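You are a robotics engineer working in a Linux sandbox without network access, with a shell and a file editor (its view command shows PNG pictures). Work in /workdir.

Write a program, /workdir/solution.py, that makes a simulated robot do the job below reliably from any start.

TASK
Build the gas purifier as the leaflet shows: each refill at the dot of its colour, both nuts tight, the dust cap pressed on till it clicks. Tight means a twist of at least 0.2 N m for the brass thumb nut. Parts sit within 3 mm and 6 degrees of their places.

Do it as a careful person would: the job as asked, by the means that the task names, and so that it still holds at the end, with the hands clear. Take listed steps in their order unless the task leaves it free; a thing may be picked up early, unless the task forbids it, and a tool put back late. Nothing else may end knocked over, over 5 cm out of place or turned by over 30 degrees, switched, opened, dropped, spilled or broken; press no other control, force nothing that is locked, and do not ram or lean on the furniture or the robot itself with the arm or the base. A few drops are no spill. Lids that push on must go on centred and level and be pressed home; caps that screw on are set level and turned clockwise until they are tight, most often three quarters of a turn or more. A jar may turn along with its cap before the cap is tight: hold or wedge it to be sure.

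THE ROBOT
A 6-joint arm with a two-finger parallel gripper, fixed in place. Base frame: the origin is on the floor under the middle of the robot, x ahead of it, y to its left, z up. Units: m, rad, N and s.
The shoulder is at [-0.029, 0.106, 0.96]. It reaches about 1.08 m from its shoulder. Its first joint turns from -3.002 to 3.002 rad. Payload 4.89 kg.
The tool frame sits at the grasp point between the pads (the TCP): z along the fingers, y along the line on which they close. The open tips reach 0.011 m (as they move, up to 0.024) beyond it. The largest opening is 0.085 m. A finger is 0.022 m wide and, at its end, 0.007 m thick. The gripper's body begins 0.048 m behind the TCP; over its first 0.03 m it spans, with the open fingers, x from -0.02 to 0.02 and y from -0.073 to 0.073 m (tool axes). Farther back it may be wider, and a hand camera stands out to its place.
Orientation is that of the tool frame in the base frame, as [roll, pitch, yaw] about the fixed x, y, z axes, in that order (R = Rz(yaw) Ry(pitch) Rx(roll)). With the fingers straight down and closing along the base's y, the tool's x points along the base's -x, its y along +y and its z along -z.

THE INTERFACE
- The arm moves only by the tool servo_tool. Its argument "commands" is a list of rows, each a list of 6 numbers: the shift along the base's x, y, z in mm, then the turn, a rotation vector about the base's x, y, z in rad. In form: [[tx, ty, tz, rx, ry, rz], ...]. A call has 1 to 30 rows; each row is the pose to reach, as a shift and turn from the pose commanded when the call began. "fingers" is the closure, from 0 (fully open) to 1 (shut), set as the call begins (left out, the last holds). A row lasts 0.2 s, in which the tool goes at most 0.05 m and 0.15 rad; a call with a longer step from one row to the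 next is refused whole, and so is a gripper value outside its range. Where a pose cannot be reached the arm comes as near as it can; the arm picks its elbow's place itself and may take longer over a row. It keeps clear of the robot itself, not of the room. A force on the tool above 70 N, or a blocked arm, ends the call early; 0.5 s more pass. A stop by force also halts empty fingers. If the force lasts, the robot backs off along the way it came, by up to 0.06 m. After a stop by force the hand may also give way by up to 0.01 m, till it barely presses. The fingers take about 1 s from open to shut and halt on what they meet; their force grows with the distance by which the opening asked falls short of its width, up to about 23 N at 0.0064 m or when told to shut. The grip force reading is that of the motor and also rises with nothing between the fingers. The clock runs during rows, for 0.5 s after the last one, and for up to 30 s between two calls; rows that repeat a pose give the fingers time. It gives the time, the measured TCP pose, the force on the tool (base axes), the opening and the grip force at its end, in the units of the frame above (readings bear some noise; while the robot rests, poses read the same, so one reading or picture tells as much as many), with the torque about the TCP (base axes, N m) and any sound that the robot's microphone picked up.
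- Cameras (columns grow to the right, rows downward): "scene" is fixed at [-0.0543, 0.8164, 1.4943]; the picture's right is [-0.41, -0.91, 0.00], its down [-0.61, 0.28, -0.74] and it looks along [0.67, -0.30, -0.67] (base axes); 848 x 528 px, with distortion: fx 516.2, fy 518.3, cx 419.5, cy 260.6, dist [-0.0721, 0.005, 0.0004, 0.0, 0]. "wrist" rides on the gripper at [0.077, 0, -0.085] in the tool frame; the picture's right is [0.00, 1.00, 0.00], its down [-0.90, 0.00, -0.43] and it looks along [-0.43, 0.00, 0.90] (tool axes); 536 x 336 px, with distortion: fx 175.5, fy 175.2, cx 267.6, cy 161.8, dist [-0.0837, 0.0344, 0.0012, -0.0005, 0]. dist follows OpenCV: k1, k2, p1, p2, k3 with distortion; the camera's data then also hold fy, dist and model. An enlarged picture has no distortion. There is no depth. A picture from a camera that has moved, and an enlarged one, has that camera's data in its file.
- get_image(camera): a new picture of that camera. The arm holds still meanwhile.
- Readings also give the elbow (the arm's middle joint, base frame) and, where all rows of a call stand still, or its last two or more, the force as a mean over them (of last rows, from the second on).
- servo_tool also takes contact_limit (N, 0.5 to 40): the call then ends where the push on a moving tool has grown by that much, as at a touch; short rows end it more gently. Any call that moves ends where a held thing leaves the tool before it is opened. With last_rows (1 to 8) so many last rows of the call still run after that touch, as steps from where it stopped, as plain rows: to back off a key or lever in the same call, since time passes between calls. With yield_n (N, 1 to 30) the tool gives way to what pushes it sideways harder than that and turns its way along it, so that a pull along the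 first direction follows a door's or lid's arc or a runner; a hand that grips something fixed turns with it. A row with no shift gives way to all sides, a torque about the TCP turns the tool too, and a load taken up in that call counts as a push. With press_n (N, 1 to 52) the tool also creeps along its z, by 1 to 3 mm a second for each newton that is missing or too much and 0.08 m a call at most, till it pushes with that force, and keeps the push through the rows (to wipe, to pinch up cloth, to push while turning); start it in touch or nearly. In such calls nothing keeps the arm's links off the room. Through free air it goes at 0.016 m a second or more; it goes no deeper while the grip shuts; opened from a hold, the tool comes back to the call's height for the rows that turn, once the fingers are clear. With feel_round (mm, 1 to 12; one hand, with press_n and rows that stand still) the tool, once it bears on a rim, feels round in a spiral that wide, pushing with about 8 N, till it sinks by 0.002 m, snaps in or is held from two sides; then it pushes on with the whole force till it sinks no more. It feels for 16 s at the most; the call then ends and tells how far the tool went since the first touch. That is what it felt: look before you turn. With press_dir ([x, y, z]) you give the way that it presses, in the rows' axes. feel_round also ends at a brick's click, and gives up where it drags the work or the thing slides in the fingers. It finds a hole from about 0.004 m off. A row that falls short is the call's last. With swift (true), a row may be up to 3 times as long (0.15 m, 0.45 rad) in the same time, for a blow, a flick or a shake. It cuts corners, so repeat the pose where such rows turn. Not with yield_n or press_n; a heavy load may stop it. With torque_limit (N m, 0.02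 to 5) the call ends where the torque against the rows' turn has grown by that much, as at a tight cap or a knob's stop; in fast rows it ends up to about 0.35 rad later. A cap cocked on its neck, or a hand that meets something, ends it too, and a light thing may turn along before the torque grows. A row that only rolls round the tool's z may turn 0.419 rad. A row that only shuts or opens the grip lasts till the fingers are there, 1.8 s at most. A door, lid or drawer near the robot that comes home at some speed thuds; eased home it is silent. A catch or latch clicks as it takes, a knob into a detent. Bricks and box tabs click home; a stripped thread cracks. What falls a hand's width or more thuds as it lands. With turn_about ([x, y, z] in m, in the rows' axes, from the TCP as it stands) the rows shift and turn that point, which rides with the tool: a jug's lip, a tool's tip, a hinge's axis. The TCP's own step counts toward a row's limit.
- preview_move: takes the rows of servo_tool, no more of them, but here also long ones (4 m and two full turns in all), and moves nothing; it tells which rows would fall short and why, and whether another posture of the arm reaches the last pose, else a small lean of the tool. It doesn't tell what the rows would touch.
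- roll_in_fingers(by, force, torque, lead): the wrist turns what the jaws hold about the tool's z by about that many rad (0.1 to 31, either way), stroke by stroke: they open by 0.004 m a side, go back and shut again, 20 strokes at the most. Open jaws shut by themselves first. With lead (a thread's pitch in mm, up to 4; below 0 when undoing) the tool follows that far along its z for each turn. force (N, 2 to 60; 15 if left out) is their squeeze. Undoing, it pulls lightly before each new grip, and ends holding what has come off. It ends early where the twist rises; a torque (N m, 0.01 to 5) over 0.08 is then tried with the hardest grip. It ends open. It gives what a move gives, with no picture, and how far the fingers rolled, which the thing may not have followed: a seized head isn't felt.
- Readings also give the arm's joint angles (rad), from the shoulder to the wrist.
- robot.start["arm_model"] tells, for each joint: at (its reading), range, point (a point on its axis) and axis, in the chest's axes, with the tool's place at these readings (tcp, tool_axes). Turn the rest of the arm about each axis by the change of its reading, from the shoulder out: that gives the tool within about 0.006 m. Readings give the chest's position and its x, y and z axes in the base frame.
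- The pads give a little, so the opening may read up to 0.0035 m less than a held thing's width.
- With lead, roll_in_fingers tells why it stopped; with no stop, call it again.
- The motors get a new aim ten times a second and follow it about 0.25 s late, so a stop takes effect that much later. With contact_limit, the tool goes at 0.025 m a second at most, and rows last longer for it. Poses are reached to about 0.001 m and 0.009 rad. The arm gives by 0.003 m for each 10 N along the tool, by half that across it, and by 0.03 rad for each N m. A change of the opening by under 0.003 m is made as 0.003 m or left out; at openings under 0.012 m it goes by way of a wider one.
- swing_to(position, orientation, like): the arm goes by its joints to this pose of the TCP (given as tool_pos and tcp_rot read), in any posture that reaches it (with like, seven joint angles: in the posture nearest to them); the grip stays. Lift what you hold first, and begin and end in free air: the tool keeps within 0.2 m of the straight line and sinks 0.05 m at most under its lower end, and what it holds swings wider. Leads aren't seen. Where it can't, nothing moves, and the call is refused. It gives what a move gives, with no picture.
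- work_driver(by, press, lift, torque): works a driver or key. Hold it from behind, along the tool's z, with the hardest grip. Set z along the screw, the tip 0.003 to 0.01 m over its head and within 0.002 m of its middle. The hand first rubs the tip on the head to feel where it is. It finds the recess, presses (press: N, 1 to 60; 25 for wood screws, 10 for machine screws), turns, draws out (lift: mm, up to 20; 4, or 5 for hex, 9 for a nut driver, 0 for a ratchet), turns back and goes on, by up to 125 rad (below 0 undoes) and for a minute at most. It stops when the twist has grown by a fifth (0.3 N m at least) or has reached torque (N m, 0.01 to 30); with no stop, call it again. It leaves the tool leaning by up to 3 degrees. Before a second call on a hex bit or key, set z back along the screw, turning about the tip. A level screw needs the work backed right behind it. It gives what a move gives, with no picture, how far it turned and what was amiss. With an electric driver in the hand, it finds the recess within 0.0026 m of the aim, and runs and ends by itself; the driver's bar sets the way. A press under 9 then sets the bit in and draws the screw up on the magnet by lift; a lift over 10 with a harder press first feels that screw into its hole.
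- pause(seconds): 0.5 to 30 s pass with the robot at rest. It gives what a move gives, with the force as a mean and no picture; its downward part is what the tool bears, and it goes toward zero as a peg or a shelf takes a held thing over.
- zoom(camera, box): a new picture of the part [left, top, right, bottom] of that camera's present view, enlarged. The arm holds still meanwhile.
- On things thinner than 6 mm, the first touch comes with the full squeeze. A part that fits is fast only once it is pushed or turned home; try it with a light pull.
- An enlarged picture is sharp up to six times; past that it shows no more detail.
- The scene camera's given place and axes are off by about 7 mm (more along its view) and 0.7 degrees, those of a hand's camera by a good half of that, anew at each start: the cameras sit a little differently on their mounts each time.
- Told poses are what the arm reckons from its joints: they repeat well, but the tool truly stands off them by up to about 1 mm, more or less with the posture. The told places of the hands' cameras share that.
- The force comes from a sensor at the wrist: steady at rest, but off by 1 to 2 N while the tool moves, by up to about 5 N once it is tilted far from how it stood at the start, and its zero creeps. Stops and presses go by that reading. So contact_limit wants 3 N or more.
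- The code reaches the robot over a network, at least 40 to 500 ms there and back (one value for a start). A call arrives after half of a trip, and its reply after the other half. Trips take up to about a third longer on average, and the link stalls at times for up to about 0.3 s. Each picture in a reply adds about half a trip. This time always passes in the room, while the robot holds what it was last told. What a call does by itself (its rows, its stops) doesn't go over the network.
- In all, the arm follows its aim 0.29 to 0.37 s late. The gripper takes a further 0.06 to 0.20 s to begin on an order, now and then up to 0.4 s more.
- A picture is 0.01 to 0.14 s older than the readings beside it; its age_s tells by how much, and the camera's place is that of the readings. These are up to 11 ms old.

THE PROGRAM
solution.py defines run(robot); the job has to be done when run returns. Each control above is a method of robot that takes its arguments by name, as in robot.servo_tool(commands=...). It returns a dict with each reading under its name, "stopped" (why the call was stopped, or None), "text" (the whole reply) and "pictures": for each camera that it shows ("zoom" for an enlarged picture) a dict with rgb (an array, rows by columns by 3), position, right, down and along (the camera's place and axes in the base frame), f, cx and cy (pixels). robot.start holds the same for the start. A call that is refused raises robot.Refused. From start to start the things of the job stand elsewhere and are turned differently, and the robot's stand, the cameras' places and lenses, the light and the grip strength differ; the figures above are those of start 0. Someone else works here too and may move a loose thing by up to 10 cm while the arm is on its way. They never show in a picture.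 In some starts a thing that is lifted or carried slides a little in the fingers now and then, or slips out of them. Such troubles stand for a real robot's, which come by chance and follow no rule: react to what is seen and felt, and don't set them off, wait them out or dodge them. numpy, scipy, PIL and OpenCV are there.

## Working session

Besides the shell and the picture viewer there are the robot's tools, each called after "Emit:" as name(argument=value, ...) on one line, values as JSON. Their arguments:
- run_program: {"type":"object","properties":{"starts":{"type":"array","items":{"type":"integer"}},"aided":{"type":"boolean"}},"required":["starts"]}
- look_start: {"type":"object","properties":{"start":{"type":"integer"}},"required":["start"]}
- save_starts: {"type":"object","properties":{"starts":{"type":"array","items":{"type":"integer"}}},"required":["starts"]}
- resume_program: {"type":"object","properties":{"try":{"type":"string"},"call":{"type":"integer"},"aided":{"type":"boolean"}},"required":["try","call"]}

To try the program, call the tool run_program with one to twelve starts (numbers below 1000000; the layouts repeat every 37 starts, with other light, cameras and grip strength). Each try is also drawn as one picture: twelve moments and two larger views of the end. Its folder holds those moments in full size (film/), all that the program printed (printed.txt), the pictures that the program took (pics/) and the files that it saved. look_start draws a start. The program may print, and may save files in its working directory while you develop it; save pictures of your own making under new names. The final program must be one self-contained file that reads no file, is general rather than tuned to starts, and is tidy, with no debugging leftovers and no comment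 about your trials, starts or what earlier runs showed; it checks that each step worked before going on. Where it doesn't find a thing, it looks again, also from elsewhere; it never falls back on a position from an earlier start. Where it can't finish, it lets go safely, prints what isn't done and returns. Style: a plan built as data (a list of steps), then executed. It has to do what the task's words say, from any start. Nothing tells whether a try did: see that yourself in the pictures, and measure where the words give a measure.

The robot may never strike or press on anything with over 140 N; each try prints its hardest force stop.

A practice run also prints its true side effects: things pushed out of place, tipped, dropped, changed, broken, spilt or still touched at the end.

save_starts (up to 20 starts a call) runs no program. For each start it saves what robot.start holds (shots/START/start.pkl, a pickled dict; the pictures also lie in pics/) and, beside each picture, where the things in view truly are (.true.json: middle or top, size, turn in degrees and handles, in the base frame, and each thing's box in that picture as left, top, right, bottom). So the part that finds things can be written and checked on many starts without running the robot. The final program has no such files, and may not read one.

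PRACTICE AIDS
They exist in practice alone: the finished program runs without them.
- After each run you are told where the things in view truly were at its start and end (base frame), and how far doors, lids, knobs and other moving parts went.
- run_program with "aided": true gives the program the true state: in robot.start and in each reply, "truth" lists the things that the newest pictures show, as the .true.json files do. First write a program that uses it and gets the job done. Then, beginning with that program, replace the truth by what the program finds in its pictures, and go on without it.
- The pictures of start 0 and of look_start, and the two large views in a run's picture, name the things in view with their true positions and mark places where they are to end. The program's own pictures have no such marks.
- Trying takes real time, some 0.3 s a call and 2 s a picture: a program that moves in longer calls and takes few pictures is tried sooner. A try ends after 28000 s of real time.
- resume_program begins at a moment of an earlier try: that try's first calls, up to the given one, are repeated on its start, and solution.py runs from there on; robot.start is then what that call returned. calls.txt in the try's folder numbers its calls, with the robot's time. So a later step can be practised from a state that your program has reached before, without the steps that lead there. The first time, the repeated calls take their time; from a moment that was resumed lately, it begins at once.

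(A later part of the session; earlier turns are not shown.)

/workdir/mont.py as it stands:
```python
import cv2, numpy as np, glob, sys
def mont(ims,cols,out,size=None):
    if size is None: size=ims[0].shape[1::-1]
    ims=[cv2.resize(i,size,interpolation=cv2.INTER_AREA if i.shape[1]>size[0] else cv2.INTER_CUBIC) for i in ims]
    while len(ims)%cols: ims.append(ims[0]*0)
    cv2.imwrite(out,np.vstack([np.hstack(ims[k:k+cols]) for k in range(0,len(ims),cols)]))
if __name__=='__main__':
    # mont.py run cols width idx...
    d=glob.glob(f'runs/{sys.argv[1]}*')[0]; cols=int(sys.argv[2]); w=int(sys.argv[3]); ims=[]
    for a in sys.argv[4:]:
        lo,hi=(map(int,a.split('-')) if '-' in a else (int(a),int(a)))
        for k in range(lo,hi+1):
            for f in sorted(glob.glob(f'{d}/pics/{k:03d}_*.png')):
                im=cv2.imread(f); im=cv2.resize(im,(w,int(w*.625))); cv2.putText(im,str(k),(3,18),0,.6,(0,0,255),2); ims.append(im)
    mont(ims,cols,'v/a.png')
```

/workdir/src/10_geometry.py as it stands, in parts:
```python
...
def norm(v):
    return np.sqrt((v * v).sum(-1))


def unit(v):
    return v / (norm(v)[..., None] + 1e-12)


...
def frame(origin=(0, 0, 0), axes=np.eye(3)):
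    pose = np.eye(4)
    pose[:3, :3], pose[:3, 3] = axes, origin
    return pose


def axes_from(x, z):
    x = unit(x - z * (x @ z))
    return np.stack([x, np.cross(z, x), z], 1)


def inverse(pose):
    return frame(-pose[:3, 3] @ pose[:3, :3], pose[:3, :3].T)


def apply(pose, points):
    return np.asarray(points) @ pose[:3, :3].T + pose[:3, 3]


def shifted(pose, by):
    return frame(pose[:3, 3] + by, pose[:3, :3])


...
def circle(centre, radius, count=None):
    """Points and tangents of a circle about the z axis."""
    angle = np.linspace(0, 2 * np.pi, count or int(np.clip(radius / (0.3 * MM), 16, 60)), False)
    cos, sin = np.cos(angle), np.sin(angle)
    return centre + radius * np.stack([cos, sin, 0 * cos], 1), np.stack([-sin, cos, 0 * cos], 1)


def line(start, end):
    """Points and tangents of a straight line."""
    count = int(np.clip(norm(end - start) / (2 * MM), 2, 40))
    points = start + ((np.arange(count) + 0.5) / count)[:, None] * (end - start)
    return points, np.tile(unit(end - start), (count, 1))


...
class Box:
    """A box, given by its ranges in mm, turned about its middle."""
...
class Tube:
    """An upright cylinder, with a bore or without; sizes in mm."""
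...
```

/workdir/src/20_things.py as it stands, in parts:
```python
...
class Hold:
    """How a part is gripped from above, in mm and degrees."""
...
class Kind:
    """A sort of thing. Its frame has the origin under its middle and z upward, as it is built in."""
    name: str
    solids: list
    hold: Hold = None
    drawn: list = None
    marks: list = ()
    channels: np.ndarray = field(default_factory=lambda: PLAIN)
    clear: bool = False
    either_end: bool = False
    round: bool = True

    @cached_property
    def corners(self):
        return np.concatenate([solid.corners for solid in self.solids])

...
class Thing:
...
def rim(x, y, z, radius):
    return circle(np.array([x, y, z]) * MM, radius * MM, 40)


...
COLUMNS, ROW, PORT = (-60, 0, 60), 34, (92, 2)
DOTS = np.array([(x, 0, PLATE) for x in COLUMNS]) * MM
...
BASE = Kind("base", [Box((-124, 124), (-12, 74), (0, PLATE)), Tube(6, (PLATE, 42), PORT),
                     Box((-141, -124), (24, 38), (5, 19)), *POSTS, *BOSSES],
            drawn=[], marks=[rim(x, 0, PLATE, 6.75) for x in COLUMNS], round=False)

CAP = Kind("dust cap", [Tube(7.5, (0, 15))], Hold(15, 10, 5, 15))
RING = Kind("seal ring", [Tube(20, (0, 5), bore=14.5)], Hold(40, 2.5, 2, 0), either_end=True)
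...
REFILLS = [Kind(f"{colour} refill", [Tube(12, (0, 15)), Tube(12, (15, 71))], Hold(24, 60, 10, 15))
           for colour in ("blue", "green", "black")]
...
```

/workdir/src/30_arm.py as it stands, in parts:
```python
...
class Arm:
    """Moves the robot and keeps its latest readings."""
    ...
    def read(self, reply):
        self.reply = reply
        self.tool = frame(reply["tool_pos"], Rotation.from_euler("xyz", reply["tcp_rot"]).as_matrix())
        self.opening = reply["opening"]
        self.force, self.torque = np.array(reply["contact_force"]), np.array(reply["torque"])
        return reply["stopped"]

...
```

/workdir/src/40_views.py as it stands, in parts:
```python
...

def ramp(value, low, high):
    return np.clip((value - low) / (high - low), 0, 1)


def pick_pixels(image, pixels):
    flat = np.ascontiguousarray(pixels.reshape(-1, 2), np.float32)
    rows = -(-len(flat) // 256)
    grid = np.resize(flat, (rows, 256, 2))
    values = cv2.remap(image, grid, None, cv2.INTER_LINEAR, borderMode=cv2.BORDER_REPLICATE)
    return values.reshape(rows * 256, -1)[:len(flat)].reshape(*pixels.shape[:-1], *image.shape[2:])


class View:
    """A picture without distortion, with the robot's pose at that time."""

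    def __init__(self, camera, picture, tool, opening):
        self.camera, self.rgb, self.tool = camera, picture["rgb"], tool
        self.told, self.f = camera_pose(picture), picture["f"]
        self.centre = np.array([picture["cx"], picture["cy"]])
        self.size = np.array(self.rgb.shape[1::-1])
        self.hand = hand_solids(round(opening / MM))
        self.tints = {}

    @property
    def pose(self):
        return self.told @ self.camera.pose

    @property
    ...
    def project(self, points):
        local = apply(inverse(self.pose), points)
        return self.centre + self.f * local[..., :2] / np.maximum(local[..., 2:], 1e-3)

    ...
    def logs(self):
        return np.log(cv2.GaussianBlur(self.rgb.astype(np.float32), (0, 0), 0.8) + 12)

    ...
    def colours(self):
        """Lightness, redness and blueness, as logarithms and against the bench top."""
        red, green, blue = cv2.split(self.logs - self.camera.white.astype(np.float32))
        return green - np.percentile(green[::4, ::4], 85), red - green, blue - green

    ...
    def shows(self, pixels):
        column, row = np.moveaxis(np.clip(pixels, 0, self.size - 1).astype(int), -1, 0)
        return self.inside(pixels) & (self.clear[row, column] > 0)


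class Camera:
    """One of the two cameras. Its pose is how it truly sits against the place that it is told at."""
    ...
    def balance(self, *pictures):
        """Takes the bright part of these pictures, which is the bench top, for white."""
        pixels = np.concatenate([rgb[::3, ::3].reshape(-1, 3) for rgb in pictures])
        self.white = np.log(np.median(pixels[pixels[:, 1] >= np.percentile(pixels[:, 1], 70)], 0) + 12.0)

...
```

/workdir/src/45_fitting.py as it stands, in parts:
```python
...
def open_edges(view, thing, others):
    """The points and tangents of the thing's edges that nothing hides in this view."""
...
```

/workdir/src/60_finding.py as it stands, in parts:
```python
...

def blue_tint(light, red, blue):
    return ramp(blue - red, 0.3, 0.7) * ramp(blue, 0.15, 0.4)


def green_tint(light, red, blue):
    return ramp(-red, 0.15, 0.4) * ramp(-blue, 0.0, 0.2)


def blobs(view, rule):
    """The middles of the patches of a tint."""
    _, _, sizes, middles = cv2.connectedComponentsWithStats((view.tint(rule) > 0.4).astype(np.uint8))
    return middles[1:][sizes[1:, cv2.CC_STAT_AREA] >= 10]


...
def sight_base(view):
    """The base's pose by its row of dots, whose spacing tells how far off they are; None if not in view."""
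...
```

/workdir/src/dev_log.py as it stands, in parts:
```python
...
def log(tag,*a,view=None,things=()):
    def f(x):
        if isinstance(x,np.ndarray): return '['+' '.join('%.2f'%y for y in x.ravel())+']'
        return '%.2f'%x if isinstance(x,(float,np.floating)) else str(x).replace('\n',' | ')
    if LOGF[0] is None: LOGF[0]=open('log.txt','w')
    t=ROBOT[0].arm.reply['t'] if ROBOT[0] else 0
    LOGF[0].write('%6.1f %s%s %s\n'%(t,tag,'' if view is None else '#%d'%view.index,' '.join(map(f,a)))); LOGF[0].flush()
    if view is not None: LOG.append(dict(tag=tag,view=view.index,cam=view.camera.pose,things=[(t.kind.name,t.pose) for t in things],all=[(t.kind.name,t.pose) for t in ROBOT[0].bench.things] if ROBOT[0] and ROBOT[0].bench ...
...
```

Emit:
run_program(starts=[3,8,22,24])

```text
start 3: the program ran to its end; ended at 52 s after 41 calls; force stops 0; side effects: none; picture: runs/011_start3/film.png
truly, at the start (base frame, m): purifier base middle [0.536, 0.47, 0.838], turned -135.0 degrees; red seal ring middle [0.259, 0.638, 0.768], turned -47.0 degrees; bronze frit middle [0.31, 0.686, 0.768], turned -47.0 degrees; blue moisture refill middle [0.466, 0.717, 0.794], turned 176.0 degrees; clear sleeve middle [0.725, 0.461, 0.801], turned 133.0 degrees; sleeve head middle [0.735, 0.29, 0.772], turned -45.0 degrees; red seal ring middle [0.31, 0.583, 0.768], turned -47.0 degrees; bronze frit middle [0.361, 0.631, 0.768], turned -47.0 degrees; green oxygen refill middle [0.365, 0.771, 0.794], turned 139.0 degrees; clear sleeve middle [1.001, 0.178, 0.768], turned -134.0 degrees; sleeve head middle [0.788, 0.237, 0.772], turned -45.0 degrees; red seal ring middle [0.361, 0.528, 0.768], turned -47.0 degrees; bronze frit middle [0.412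, 0.576, 0.768], turned -47.0 degrees; black hydrocarbon refill middle [0.416, 0.759, 0.794], turned -137.0 degrees; clear sleeve middle [0.79, 0.441, 0.801], turned -59.0 degrees; sleeve head middle [0.841, 0.184, 0.772], turned -45.0 degrees
truly, at the end (base frame, m): purifier base middle [0.536, 0.47, 0.838], turned -135.0 degrees; red seal ring middle [0.259, 0.638, 0.768], turned -47.0 degrees; bronze frit middle [0.31, 0.686, 0.768], turned -47.0 degrees; blue moisture refill middle [0.466, 0.717, 0.794], turned 176.0 degrees; clear sleeve middle [0.725, 0.461, 0.801], turned 133.0 degrees; sleeve head middle [0.735, 0.29, 0.772], turned -45.0 degrees; red seal ring middle [0.31, 0.583, 0.768], turned -47.0 degrees; bronze frit middle [0.361, 0.631, 0.768], turned -47.0 degrees; green oxygen refill middle [0.365, 0.771, 0.794], turned 139.0 degrees; clear sleeve middle [1.001, 0.178, 0.768], turned -134.0 degrees; red seal ring middle [0.361, 0.528, 0.768], turned -47.0 degrees; bronze frit middle [0.412, 0.576, 0.768], turned -47.0 degrees; black hydrocarbon refill middle [0.416, 0.759, 0.794], turned -137.0 degrees; clear sleeve middle [0.79, 0.441, 0.801], turned -59.0 degrees; teal clamp bar middle [0.624, 0.174, 0.762], turned 124.0 degrees; brass thumb nut middle [0.658, 0.269, 0.765], turned -89.0 degrees

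start 8: the program ran to its end; ended at 50 s after 41 calls; force stops 0; side effects: none; picture: runs/011_start8/film.png
truly, at the start (base frame, m): purifier base middle [0.583, 0.506, 0.838], turned 150.0 degrees; red seal ring middle [0.25, 0.689, 0.768], turned -41.0 degrees; bronze frit middle [0.295, 0.742, 0.768], turned -41.0 degrees; blue moisture refill middle [0.476, 0.772, 0.794], turned -14.0 degrees; clear sleeve middle [0.722, 0.59, 0.801], turned -67.0 degrees; sleeve head middle [0.756, 0.403, 0.772], turned -77.0 degrees; red seal ring middle [0.307, 0.64, 0.768], turned -41.0 degrees; bronze frit middle [0.352, 0.694, 0.768], turned -41.0 degrees; green oxygen refill middle [0.306, 0.888, 0.762], turned 48.0 degrees; clear sleeve middle [0.906, 0.44, 0.801], turned 35.0 degrees; sleeve head middle [0.788, 0.308, 0.772], turned -45.0 degrees; red seal ring middle [0.364, 0.592, 0.768], turned -41.0 degrees; bronze frit middle [0.409, 0.645, 0.768], turned -41.0 degrees; black hydrocarbon refill middle [0.435, 0.856, 0.784], turned 138.0 degrees; clear sleeve middle [0.774, 0.527, 0.801], turned 27.0 degrees; sleeve head middle [0.841, 0.255, 0.772], turned -45.0 degrees
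truly, at the end (base frame, m): purifier base middle [0.583, 0.506, 0.838], turned 150.0 degrees; red seal ring middle [0.25, 0.689, 0.768], turned -41.0 degrees; bronze frit middle [0.295, 0.742, 0.768], turned -41.0 degrees; blue moisture refill middle [0.476, 0.772, 0.794], turned -14.0 degrees; clear sleeve middle [0.722, 0.59, 0.801], turned -67.0 degrees; sleeve head middle [0.756, 0.403, 0.772], turned -77.0 degrees; red seal ring middle [0.307, 0.64, 0.768], turned -41.0 degrees; bronze frit middle [0.352, 0.694, 0.768], turned -41.0 degrees; green oxygen refill middle [0.306, 0.888, 0.762], turned 48.0 degrees; clear sleeve middle [0.906, 0.44, 0.801], turned 35.0 degrees; sleeve head middle [0.788, 0.308, 0.772], turned -45.0 degrees; red seal ring middle [0.364, 0.592, 0.768], turned -41.0 degrees; bronze frit middle [0.409, 0.645, 0.768], turned -41.0 degrees; black hydrocarbon refill middle [0.435, 0.856, 0.784], turned 138.0 degrees; clear sleeve middle [0.774, 0.527, 0.801], turned 27.0 degrees; sleeve head middle [0.841, 0.255, 0.772], turned -45.0 degrees

start 22: the program ran to its end; ended at 50 s after 41 calls; force stops 0; side effects: none; picture: runs/011_start22/film.png
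truly, at the start (base frame, m): purifier base middle [0.499, 0.502, 0.838], turned -54.0 degrees; red seal ring middle [0.184, 0.7, 0.768], turned -45.0 degrees; bronze frit middle [0.233, 0.75, 0.768], turned -45.0 degrees; blue moisture refill middle [0.511, 0.682, 0.762], turned 52.0 degrees; clear sleeve middle [0.923, 0.324, 0.801], turned 149.0 degrees; sleeve head middle [0.643, 0.383, 0.772], turned 97.0 degrees; red seal ring middle [0.237, 0.647, 0.768], turned -45.0 degrees; bronze frit middle [0.286, 0.697, 0.768], turned -45.0 degrees; green oxygen refill middle [0.297, 0.813, 0.794], turned -45.0 degrees; clear sleeve middle [0.839, 0.435, 0.768], turned -46.0 degrees; sleeve head middle [0.718, 0.308, 0.772], turned -45.0 degrees; red seal ring middle [0.29, 0.594, 0.768], turned -45.0 degrees; bronze frit middle [0.339, 0.643, 0.768], turned -45.0 degrees; black hydrocarbon refill middle [0.35, 0.76, 0.794], turned -45.0 degrees; clear sleeve middle [0.691, 0.586, 0.801], turned -11.0 degrees; sleeve head middle [0.771, 0.255, 0.772], turned -45.0 degrees
truly, at the end (base frame, m): purifier base middle [0.499, 0.502, 0.838], turned -54.0 degrees; red seal ring middle [0.184, 0.7, 0.768], turned -45.0 degrees; bronze frit middle [0.233, 0.75, 0.768], turned -45.0 degrees; blue moisture refill middle [0.511, 0.682, 0.762], turned 52.0 degrees; clear sleeve middle [0.923, 0.324, 0.801], turned 149.0 degrees; sleeve head middle [0.643, 0.383, 0.772], turned 97.0 degrees; red seal ring middle [0.237, 0.647, 0.768], turned -45.0 degrees; bronze frit middle [0.286, 0.697, 0.768], turned -45.0 degrees; green oxygen refill middle [0.297, 0.813, 0.794], turned -45.0 degrees; clear sleeve middle [0.839, 0.435, 0.768], turned -46.0 degrees; sleeve head middle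 [0.718, 0.308, 0.772], turned -45.0 degrees; red seal ring middle [0.29, 0.594, 0.768], turned -45.0 degrees; bronze frit middle [0.339, 0.643, 0.768], turned -45.0 degrees; black hydrocarbon refill middle [0.35, 0.76, 0.794], turned -45.0 degrees; clear sleeve middle [0.691, 0.586, 0.801], turned -11.0 degrees; sleeve head middle [0.771, 0.255, 0.772], turned -45.0 degrees

start 24: the program ran to its end; ended at 44 s after 42 calls; force stops 0; side effects: none; picture: runs/011_start24/film.png
truly, at the start (base frame, m): purifier base middle [0.494, 0.573, 0.838], turned -44.0 degrees; red seal ring middle [0.148, 0.735, 0.768], turned -45.0 degrees; bronze frit middle [0.198, 0.785, 0.768], turned -45.0 degrees; blue moisture refill middle [0.477, 0.754, 0.762], turned 97.0 degrees; clear sleeve middle [0.602, 0.611, 0.801], turned -140.0 degrees; sleeve head middle [0.644, 0.455, 0.772], turned -118.0 degrees; red seal ring middle [0.201, 0.682, 0.768], turned -45.0 degrees; bronze frit middle [0.251, 0.732, 0.768], turned -45.0 degrees; green oxygen refill middle [0.241, 0.877, 0.794], turned 65.0 degrees; clear sleeve middle [0.662, 0.572, 0.801], turned 92.0 degrees; sleeve head middle [0.682, 0.343, 0.772], turned -45.0 degrees; red seal ring middle [0.254, 0.629, 0.768], turned -45.0 degrees; bronze frit middle [0.304, 0.679, 0.768], turned -45.0 degrees; black hydrocarbon refill middle [0.402, 0.838, 0.767], turned -60.0 degrees; clear sleeve middle [0.818, 0.322, 0.809], turned 58.0 degrees; sleeve head middle [0.735, 0.29, 0.772], turned -45.0 degrees
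truly, at the end (base frame, m): purifier base middle [0.494, 0.573, 0.838], turned -44.0 degrees; red seal ring middle [0.148, 0.735, 0.768], turned -45.0 degrees; bronze frit middle [0.198, 0.785, 0.768], turned -45.0 degrees; blue moisture refill middle [0.477, 0.754, 0.762], turned 97.0 degrees; clear sleeve middle [0.602, 0.611, 0.801], turned -140.0 degrees; sleeve head middle [0.644, 0.455, 0.772], turned -118.0 degrees; red seal ring middle [0.201, 0.682, 0.768], turned -45.0 degrees; bronze frit middle [0.251, 0.732, 0.768], turned -45.0 degrees; green oxygen refill middle [0.241, 0.877, 0.794], turned 65.0 degrees; clear sleeve middle [0.662, 0.572, 0.801], turned 92.0 degrees; sleeve head middle [0.682, 0.343, 0.772], turned -45.0 degrees; red seal ring middle [0.254, 0.629, 0.768], turned -45.0 degrees; bronze frit middle [0.304, 0.679, 0.768], turned -45.0 degrees; black hydrocarbon refill middle [0.402, 0.838, 0.767], turned -60.0 degrees; clear sleeve middle [0.818, 0.322, 0.809], turned 58.0 degrees; sleeve head middle [0.735, 0.29, 0.772], turned -45.0 degrees
```

```bash
cd /workdir && python3 mont.py 008_start12 2 848 1 18 29 30; cp v/a.png v/b.png; cut -c1-150 runs/011_start3/log.txt; python3 mont.py 011_start8 5 400 15-60
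```

```text
   0.0 sight#0 True
   7.3 first#1 [504.55 486.93 747.27] [18.06 -3.13 4.38]
   7.3 calview#2 True
  10.1 calview#3 True
  12.6 calview#4 True
  15.7 calview#5 True
  20.1 calview#6 True
  20.1 cal#2 1.00 750.88 [-1.18 2.06 -3.70] [9.29 -1.16 -9.03]
  23.5 near#7 None True
  26.0 near#8 None True
  28.6 near#9 None True
  31.0 near#10 None True
  33.4 near#11 None True
  35.5 far#12 None True
  37.5 far#13 None True
  39.5 far#14 None True
  41.6 far#15 None True
  43.6 far#16 None True
  45.8 far#17 None True
  47.9 far#18 None True
  49.9 far#19 None True
  52.0 far#20 None True
```

View /workdir/v/a.png

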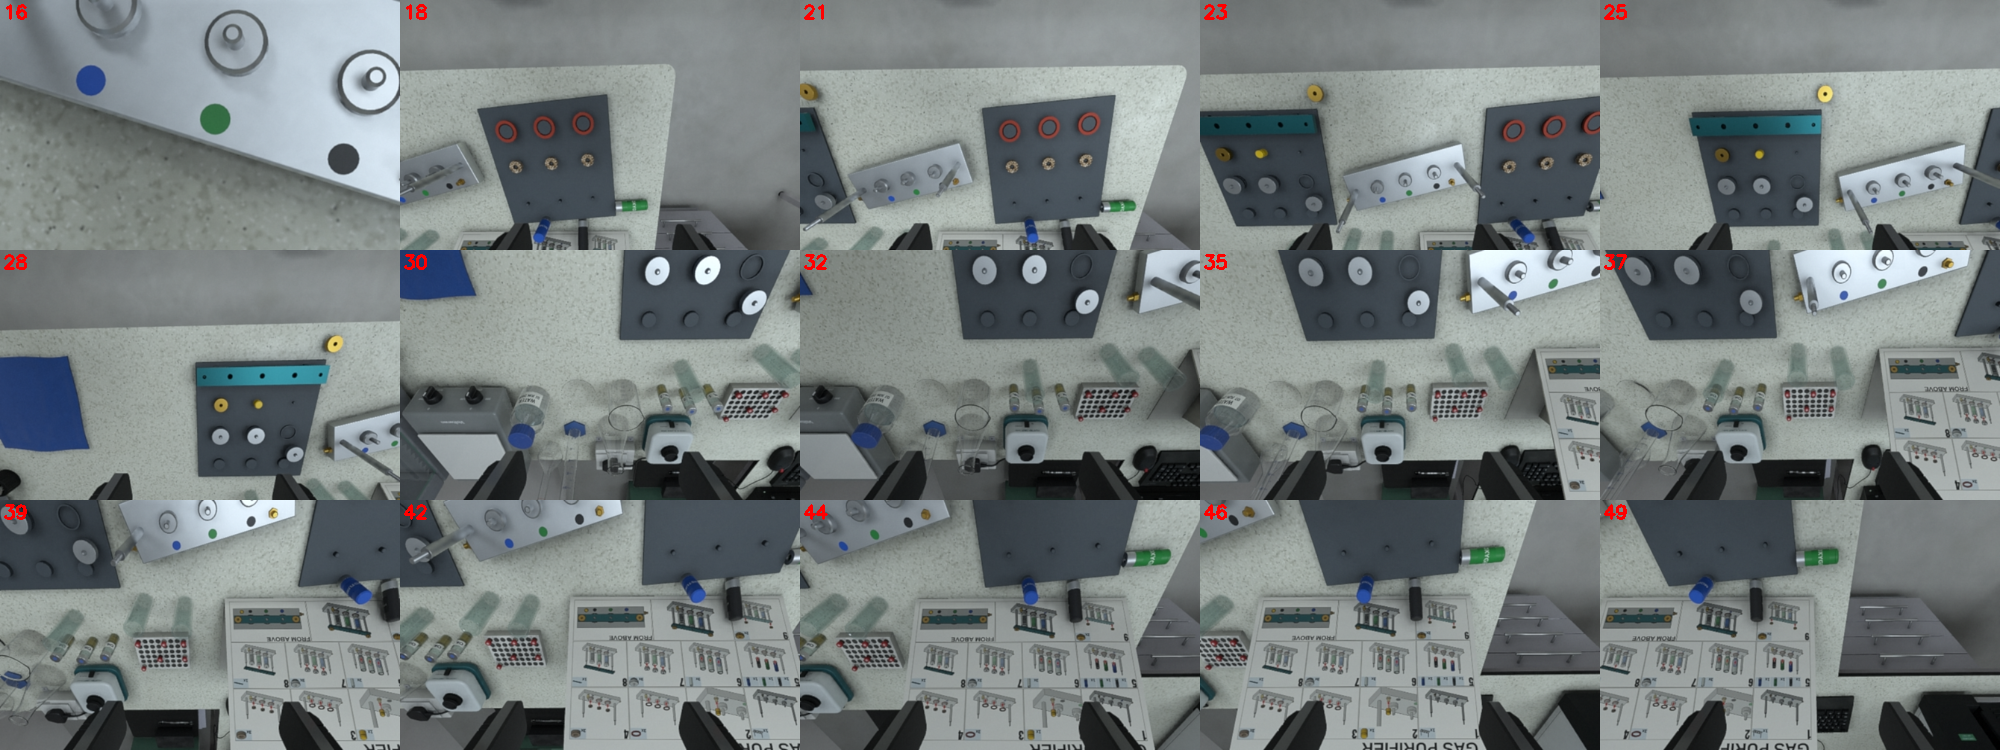

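```bash
cd /workdir && cat > off.py <<'E'
import glob,pickle,sys,time,json
for f in sorted(glob.glob('/workdir/src/[1-8]*.py')): exec(compile(open(f).read(),f,'exec'))
from mont import mont
class FakeRobot:
    def __init__(s,start): s.start=start
class Run:
    def __init__(s,d):
        d=glob.glob(f'/workdir/runs/{d}')[0] if not d.startswith('/') else d
        s.d=d; s.n=int(d.split('start')[1]); s.D=D=pickle.load(open(d+'/log.pkl','rb')); s.arm=Arm(FakeRobot(D['start']))
        s.C={k:Camera(s.arm,k) for k in ('wrist','scene')}; s.W=s.C['wrist']; s.files=sorted(glob.glob(d+'/pics/*_zoom.png')); s.log=D['log']; s.cache={}
        for e in s.log:
            if e['tag']=='cal': s.W.pose=e['cam']; s.base=Thing(BASE,e['things'][0][1])
        first=[e for e in s.log if e['tag']=='first']
        if first: s.W.balance(s.view(first[0]['view']).rgb)
        if 'white' in D: s.W.white=D['white']
    def view(s,k):
        if k not in s.cache:
            e=s.D['views'][k]; s.cache[k]=View(s.C[e['name']],dict(e,rgb=cv2.imread(s.files[k])[...,::-1].copy()),e['tool'],e['opening'])
        return s.cache[k]
    def views(s,*tags): return [s.view(e['view']) for e in s.log if e['tag'] in tags]
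    @property
    def truth(s):
        J=json.load(open(glob.glob(f'/workdir/shots/{s.n%37}/**/*scene.true.json',recursive=True)[0])); return J if isinstance(J,list) else J['things']
    @property
    def zone(s):
        c=s.base.middle; c[2]=s.base.pose[2,3]; out=unit((c-s.arm.linkage.root)*[1,1,0]); return frame(c,axes_from(np.cross(out,Z),Z))
def kind_of(name): return next(k for k in globals().values() if isinstance(k,Kind) and k.name==name) if 'refill' not in name else next(k for k in REFILLS if k.name==name)
def draw(view,things,k=1,others=()):
    im=cv2.resize(view.rgb[...,::-1],None,fx=k,fy=k,interpolation=cv2.INTER_CUBIC).copy()
    for t in things:
        p,_=open_edges(view,t,others)
        for u in view.project(apply(t.pose,p)): cv2.circle(im,tuple(np.rint((u+.5)*k-.5).astype(int).tolist()),0 if k<2 else 1,(255,0,255),-1)
    return im
E
cat > src/55_depth.py <<'E'


def stereo(left, right, top):
    """Points on the surfaces that two views from side by side agree on."""
    baseline = norm(right.eye - left.eye)
    axes = axes_from(right.eye - left.eye, left.pose[:3, 2])
    axes = axes_from((right.eye - left.eye) / baseline, unit(np.cross(right.eye - left.eye, axes[:, 1])))
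    flat = (np.moveaxis(np.indices(left.size + [STEREO_RANGE, 0]), 0, -1).swapaxes(0, 1)
            - left.centre - [STEREO_RANGE, 0]) / left.f
    rays = np.concatenate([flat, np.ones_like(flat[..., :1])], -1) @ axes.T
    images, shown = [], []
    for view in left, right:
        pixels = view.project(view.eye + rays)
        grey = view.logs.mean(2)
        detail = pick_pixels(grey - cv2.GaussianBlur(grey, (0, 0), 4), pixels)
        shown.append(view.shows(pixels))
        images.append(np.clip(128 + 400 * detail * shown[-1], 0, 255).astype(np.uint8))
    matcher = cv2.StereoSGBM_create(16, STEREO_RANGE - 16, 7, 400, 3200, 1, 63, 15, 60, 1)
    shift = matcher.compute(*images) / 16
    column, row = np.meshgrid(np.arange(shift.shape[1]), np.arange(shift.shape[0]))
    good = (shift > 16) & shown[0] & shown[1][row, np.maximum(column - shift, 0).astype(int)]
    return left.eye + rays[good] * (left.f * baseline / shift[good])[:, None]

STEREO_RANGE = 176
E
cat > v/t2.py <<'E'
exec(open('off.py').read())
ims=[]
for d in sys.argv[1:]:
    R=Run(d); V=R.views('far'); M=R.zone; t=time.time()
    clouds=[stereo(a,b,M[2,3]) for a,b in zip(V,V[1:])]
    cell=.006; vol=np.zeros((230,140,60),np.uint8)
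    for c in clouds:
        p=np.floor((apply(inverse(M),c)+[.69,.3,.012])/cell).astype(int); p=p[((p>=0)&(p<vol.shape)).all(1)]
        o=np.zeros(vol.shape,np.uint8); o[tuple(p.T)]=1; vol+=o
    print(time.time()-t,[len(c) for c in clouds], np.round([np.median(c[np.abs(c[:,2]-M[2,3])<.004,2]) for c in clouds],4))
    for th in (1,2):
        occ=vol>=th; h=(occ*np.arange(60)).max(2); im=cv2.applyColorMap(np.clip(np.sqrt(np.maximum(h-1,0)/58)*255,0,255).astype(np.uint8),cv2.COLORMAP_TURBO); im[~occ.any(2)]=255
        ims.append(im.transpose(1,0,2)[::-1].copy())
mont(ims,2,'v/a.png',(920,560))
E
python3 v/t2.py 011_start8 011_start22
```

```text
2.0375571250915527 [116528, 113608, 108720, 114044, 111690, 108551, 112654, 107598] [0.7516 0.7512 0.7526 0.7515 0.7531 0.7513 0.7503 0.7536]
2.496508836746216 [120669, 118529, 121859, 121108, 122456, 123652, 121756, 115267] [0.751  0.7504 0.7517 0.7499 0.7507 0.751  0.7512 0.7511]
```

View /workdir/v/a.png

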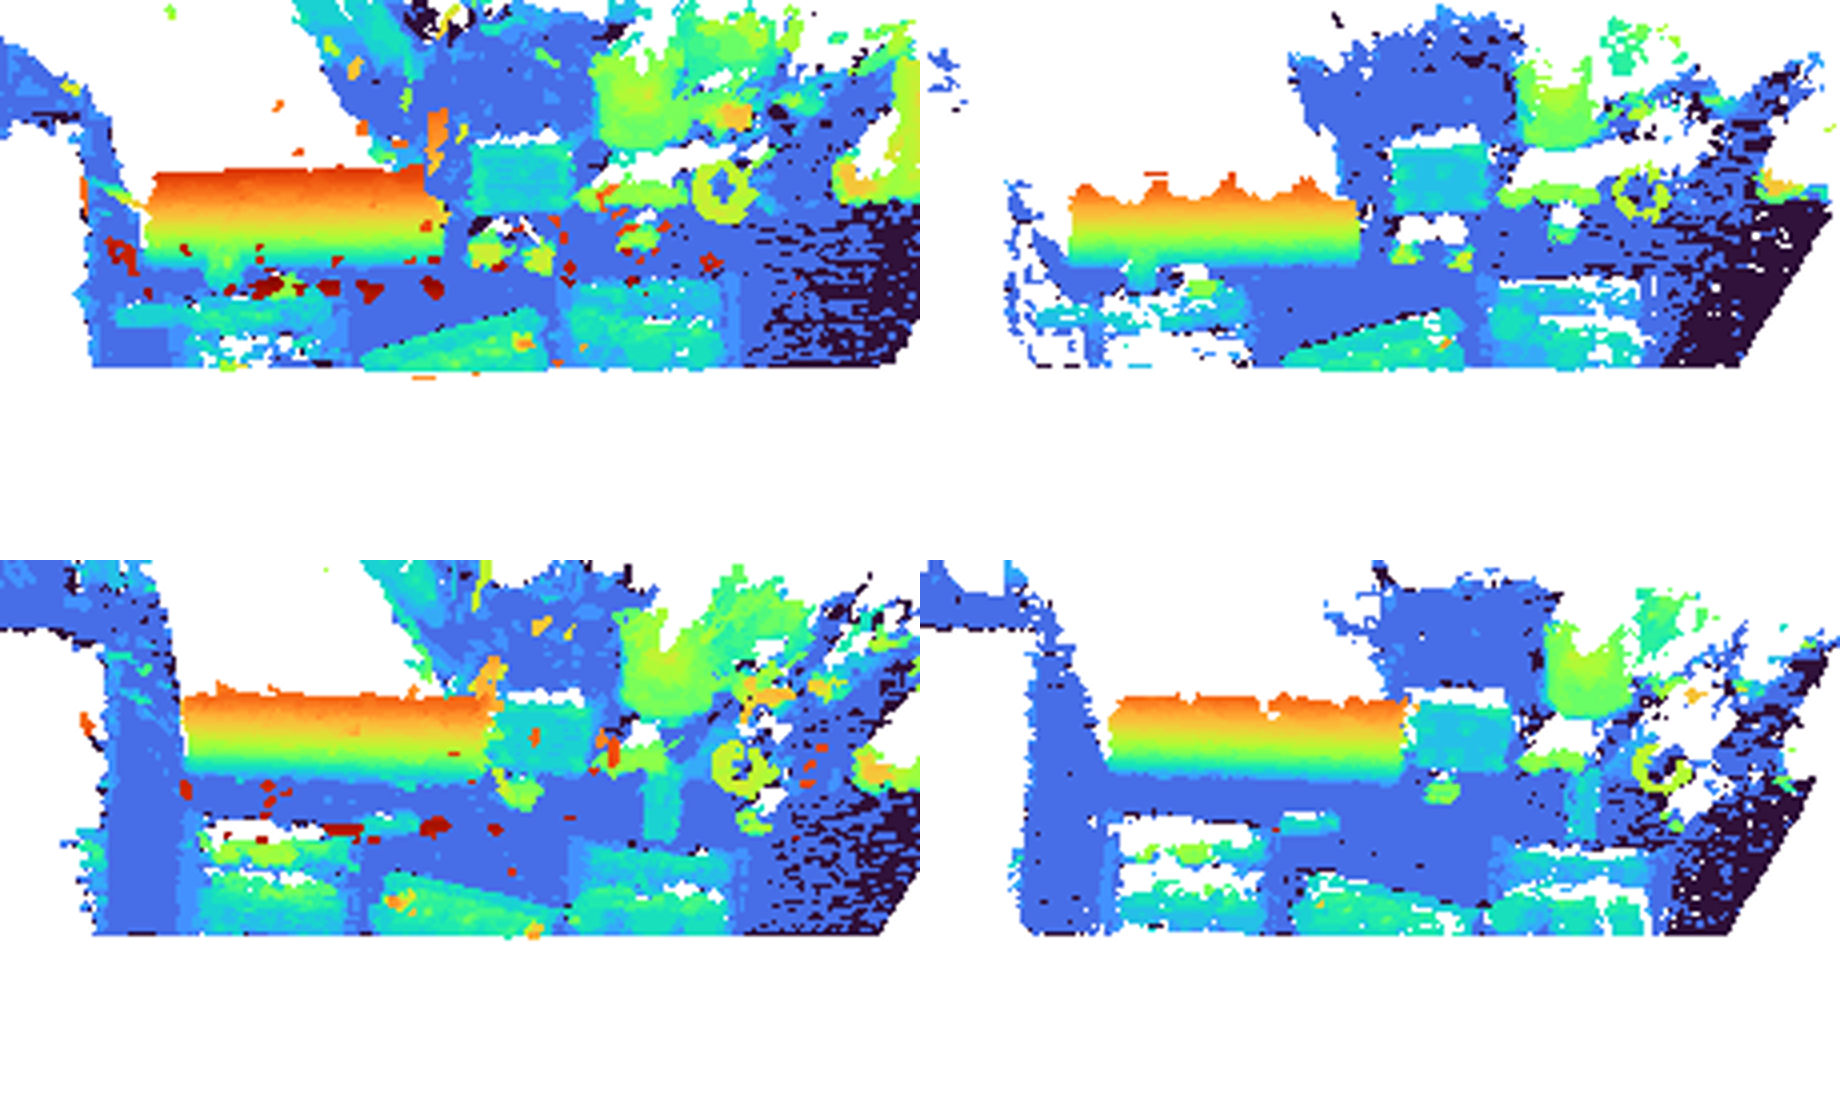

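```bash
cd /workdir && cat >> off.py <<'E'
class Old(Run):
    def __init__(s,d):
        s.d=d; s.n=int(d.split('start')[1]); D=pickle.load(open(d+'/log.pkl','rb')); s.arm=Arm(FakeRobot(pickle.load(open(f'shots/{s.n}/start.pkl','rb'))))
        s.C={k:Camera(s.arm,k) for k in ('wrist','scene')}; s.W=s.C['wrist']; s.files=sorted(glob.glob(d+'/pics/*_zoom.png')); s.cache={}
        s.D=dict(views=D['log']); s.log=[dict(tag={'survey':'near'}.get(e['tag'],e['tag']),view=k) for k,e in enumerate(D['log'])]
        s.W.pose,_,bp=pickle.load(open('v/cal.pkl','rb'))[d]; s.base=Thing(BASE,shifted(bp,-.001*Z)); s.W.balance(*[v.rgb for v in s.views('near')])
OLD=sorted(glob.glob('runs/00[78]_*'),key=lambda d:int(d.split('start')[1]))
def runs(*pats):
    for p in pats:
        for d in (OLD if p=='old' else sorted(glob.glob('/workdir/runs/'+p))):
            R=Old(d) if '/007_' in d or '/008_' in d else Run(d)
            R.W.balance(*[v.rgb for v in R.views('near','far')]); yield R
E
cat > v/t3.py <<'E'
exec(open('off.py').read())
col={'red':(0,0,255),'bro':(0,120,200),'blu':(255,0,0),'gre':(0,180,0),'bla':(0,0,0),'cle':(200,200,0),'sle':(255,0,255),'board':(120,120,120),'warm':(0,220,255),'teal':(120,120,0)}
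A=np.full((800,800,3),255,np.uint8); B=A.copy(); zs=[]
def put(c,name):
    cv2.circle(A,(int(500+c[1]*250),int(300-c[2]*250)),2,col[name],-1); cv2.circle(B,(int(600+c[0]*250),int(300-c[2]*250)),2,col[name],-1)
for R in runs('old','011_*'):
    V=R.views('near','far')
    for v in V[::2]:
        im=cv2.GaussianBlur(np.dstack(v.colours),(0,0),1.5)
        for t in R.truth[1:]:
            c=np.array(t['centre']); n=t['name'][:3]
            if n=='red': c=c+[.0175,0,.002]
            if n=='bro': c=c+[.008,0,.004]
            if n=='sle': c=c+[.009,0,.006]
            if n in('blu','gre','bla') and t['tilt']<20: c=c+[0,0,.025]
            p=v.project(c)
            if v.shows(p[None])[0]: put(im[int(p[1]),int(p[0])],n)
            if n=='red':
                p=v.project(c+[.02,.02,-.012])
                if v.shows(p[None])[0]: put(im[int(p[1]),int(p[0])],'board')
        for name,m in (('warm',(im[...,2]<-.55)&(im[...,1]>-.05)),('teal',(im[...,1]<-.5)&(np.abs(im[...,2])<.3))):
            d=cv2.distanceTransform(m.astype(np.uint8),cv2.DIST_L2,3); n,lab=cv2.connectedComponents((d>4).astype(np.uint8))
            for k in range(1,n): put(np.median(im[lab==k],0),name)
for I,x0 in ((A,500),(B,600)):
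    for k in range(-5,6): cv2.line(I,(x0+125*k,0),(x0+125*k,800),(200,200,200) if k else (0,0,0)); cv2.line(I,(0,300+125*k),(800,300+125*k),(200,200,200) if k else (0,0,0))
mont([A,B],2,'v/a.png')
for n in range(37):
    J=json.load(open(glob.glob(f'/workdir/shots/{n}/**/*scene.true.json',recursive=True)[0])); J=J if isinstance(J,list) else J['things']
    zs+=[(n,t['centre'][2],t['tilt']) for t in J if t['name']=='sleeve head' and (t['centre'][2]!=.772 or t['tilt']>1)]
print(zs)
E
python3 v/t3.py
```

```text
[]
```

View /workdir/v/a.png

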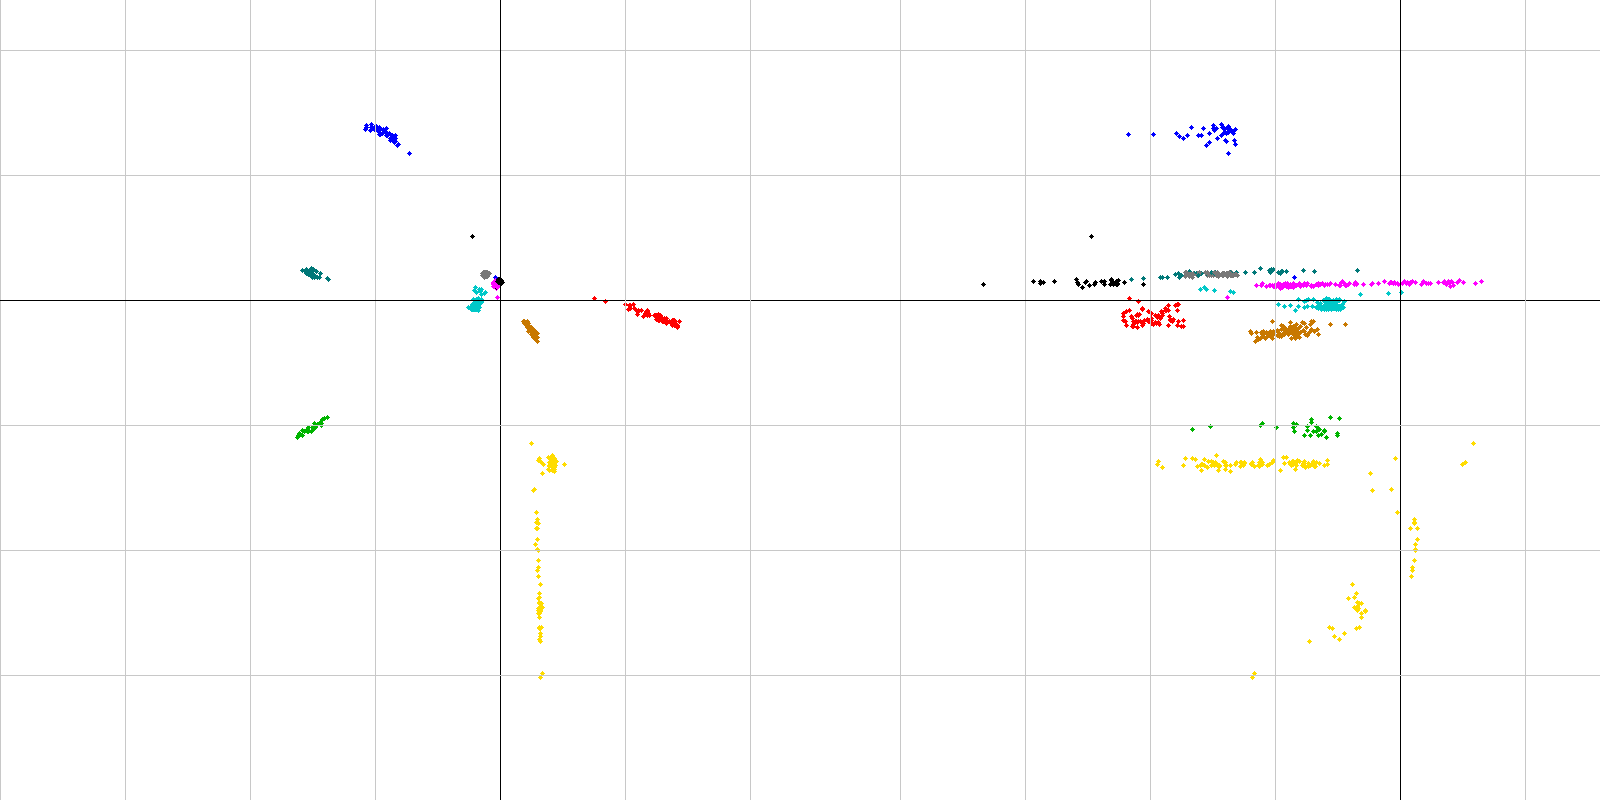

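```bash
cd /workdir && python3 - <<'E'
s=open('src/20_things.py').read()
a=s.index('PLAIN ='); 
s=s[:a]+'''def ramp(value, low, high):
    return np.clip((value - low) / (high - low), 0, 1)


def hue(redness, blueness, spread):
    """A rule that rates how near a pixel comes to this colour, whatever its lightness."""
    return lambda light, red, blue: ramp(np.hypot(red - redness, blue - blueness), 1.4 * spread, 0.6 * spread)


BLUE, GREEN, TEAL = hue(-0.48, 0.66, 0.35), hue(-0.72, -0.5, 0.36), hue(-0.76, 0.11, 0.3)
RED, BRONZE, BRASS = hue(0.66, -0.08, 0.32), hue(0.15, -0.15, 0.13), hue(0.21, -0.64, 0.24)
YELLOW = hue(0.16, -1.3, 0.45)


def black_tint(light, red, blue):
    return ramp(light, -0.9, -1.15) * ramp(np.hypot(red, blue - 0.07), 0.25, 0.12)


def glass_tint(light, red, blue):
    return ramp(-red - 0.55 * blue, 0.025, 0.075) * ramp(np.hypot(red, blue), 0.3, 0.2)


def steel_tint(light, red, blue):
    return ramp(light, -0.8, -0.4) * ramp(blue, 0.015, 0.045) * ramp(np.hypot(red, blue), 0.2, 0.13)


'''+s[a:]
s=s.replace('''    hold: Hold = None
    drawn''','''    hold: Hold = None
    tint: object = None
    body: tuple = None      # radius and range of the cylinder that bears the tint, in mm
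    drawn''')
a=s.index('CAP = Kind(')
s=s[:a]+'''CAP = Kind("dust cap", [Tube(7.5, (0, 15))], Hold(15, 10, 5, 15), YELLOW, (7.5, 0, 16))
RING = Kind("seal ring", [Tube(20, (0, 5), bore=14.5)], Hold(40, 2.5, 2, 0), RED, (20, 0, 5), either_end=True)
FRIT = Kind("frit", [Tube(12, (0, 9), bore=4.6)], Hold(24, 5, 3.5, 5), BRONZE, (12, 0, 9), either_end=True)
REFILLS = [Kind(f"{colour} refill", [Tube(12, (0, 15)), Tube(12, (15, 71))], Hold(24, 60, 10, 15), tint, (12, 15, 72))
           for colour, tint in (("blue", BLUE), ("green", GREEN), ("black", black_tint))]
SLEEVE = Kind("sleeve", [Tube(18, (0, 103), bore=15)], Hold(36, 91, 10, 15), glass_tint, (18, 0, 103),
              clear=True, either_end=True)
HEAD = Kind("sleeve head", [Tube(14, (0, 8)), Tube(18, (8, 20)), Tube(3, (20, 27))], Hold(36, 14, 4, 5),
            steel_tint, (18, 8, 20), drawn=[Tube(18, (8, 20))])
BAR = Kind("clamp bar", [Box((-122, 122), (-15, 15), (0, 12))], Hold(30, 6, 4, 0), TEAL, (15, -122, 122),
           marks=[rim(x, 0, 12, 3.5 if abs(x) > 100 else 5) for x in (-108, *COLUMNS, 108)], round=False)
NUT = Kind("thumb nut", [Tube(6, (0, 4)), Tube(14, (4, 14), bore=3.3)], Hold(28, 9, 4, 0), BRASS, (14, 4, 14),
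           drawn=[Tube(14, (4, 14), bore=3.3)])
'''
open('src/20_things.py','w').write(s)
s=open('src/40_views.py').read()
s=s.replace('''def ramp(value, low, high):
    return np.clip((value - low) / (high - low), 0, 1)


''','')
s=s.replace("return green - np.percentile(green[::4, ::4], 85), red - green, blue - green","return green, red - green, blue - green")
open('src/40_views.py','w').write(s)
s=open('src/60_finding.py').read()
a=s.index('def blue_tint'); b=s.index('def blobs')
s=s[:a]+s[b:]
s=s.replace('blue_tint','BLUE').replace('green_tint','GREEN')
open('src/60_finding.py','w').write(s)
E
cat > v/t4.py <<'E'
exec(open('off.py').read())
ims=[]
for R in runs('011_*','007_*'):
    V=R.views('near','far'); print(R.n,np.round([np.percentile(v.colours[0],85) for v in V+R.views('calview','cal')],2))
    C=R.views('calview','cal'); print([np.round([np.median(pick_pixels(c,v.project(apply(R.base.pose,circle(d,.003,8)[0])))) for d in DOTS[:2] for c in v.colours[1:]],2).tolist() for v in C[:2]], [sight_base(v) is not None for v in C+R.views('first','sight','scene')])
R=next(runs('011_start8')); V=R.views('near','far')
for v in (V[1],V[3],V[8],V[11]):
    ims.append((np.dstack([v.tint(steel_tint),v.tint(glass_tint),np.maximum(v.tint(BRONZE),v.tint(black_tint))])*255).astype(np.uint8))
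    ims.append((np.dstack([v.tint(BLUE)+v.tint(TEAL),v.tint(GREEN)+v.tint(TEAL)+v.tint(YELLOW)+.5*v.tint(BRASS),v.tint(RED)+v.tint(YELLOW)+v.tint(BRASS)]).clip(0,1)*255).astype(np.uint8))
mont(ims,4,'v/a.png',(480,300))
E
python3 v/t4.py
```

```text
22 [-0.07 -0.04  0.   -0.03 -0.09 -0.06 -0.12 -0.03 -0.04 -0.    0.1   0.01
  0.08  0.07 -0.02  0.   -0.   -0.09  0.06 -0.02]
[[-0.25, 0.550000011920929, -0.47999998927116394, -0.3199999928474426], [-0.25999999046325684, 0.5400000214576721, -0.5400000214576721, -0.3700000047683716]] [True, True, True, True, True, True, True, True]
24 [-0.01 -0.04  0.06  0.01 -0.04 -0.09  0.01 -0.03 -0.03  0.01  0.05  0.01
 -0.04  0.03  0.01 -0.01 -0.13 -0.02  0.03  0.01]
[[-0.23999999463558197, 0.5299999713897705, -0.4399999976158142, -0.28999999165534973], [-0.25, 0.5299999713897705, -0.550000011920929, -0.3700000047683716]] [True, True, True, True, True, True, False, True, True]
3 [-0.03 -0.    0.08  0.06 -0.04 -0.07 -0.07  0.02  0.02 -0.06 -0.02  0.02
  0.    0.02  0.07 -0.08  0.04 -0.03 -0.12  0.07]
[[-0.25, 0.5400000214576721, -0.5199999809265137, -0.3499999940395355], [-0.4399999976158142, 0.6700000166893005, -0.6600000262260437, -0.44999998807907104]] [True, True, True, True, True, True, True, True]
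8 [-0.02  0.05  0.    0.05 -0.01  0.04 -0.12  0.02  0.02  0.01 -0.   -0.06
 -0.01 -0.05  0.09  0.18  0.08 -0.03  0.18  0.09]
[[-0.3199999928474426, 0.6000000238418579, -0.47999998927116394, -0.3100000023841858], [-0.4399999976158142, 0.6700000166893005, -0.6000000238418579, -0.4000000059604645]] [True, True, True, True, True, True, False, True]Traceback (most recent call last):
  File "/workdir/v/t4.py", line 3, in <module>
    for R in runs('011_*','007_*'):
             ~~~~^^^^^^^^^^^^^^^^^
  File "<string>", line 44, in runs
  File "<string>", line 39, in __init__
KeyError: '/workdir/runs/007_start14'
```

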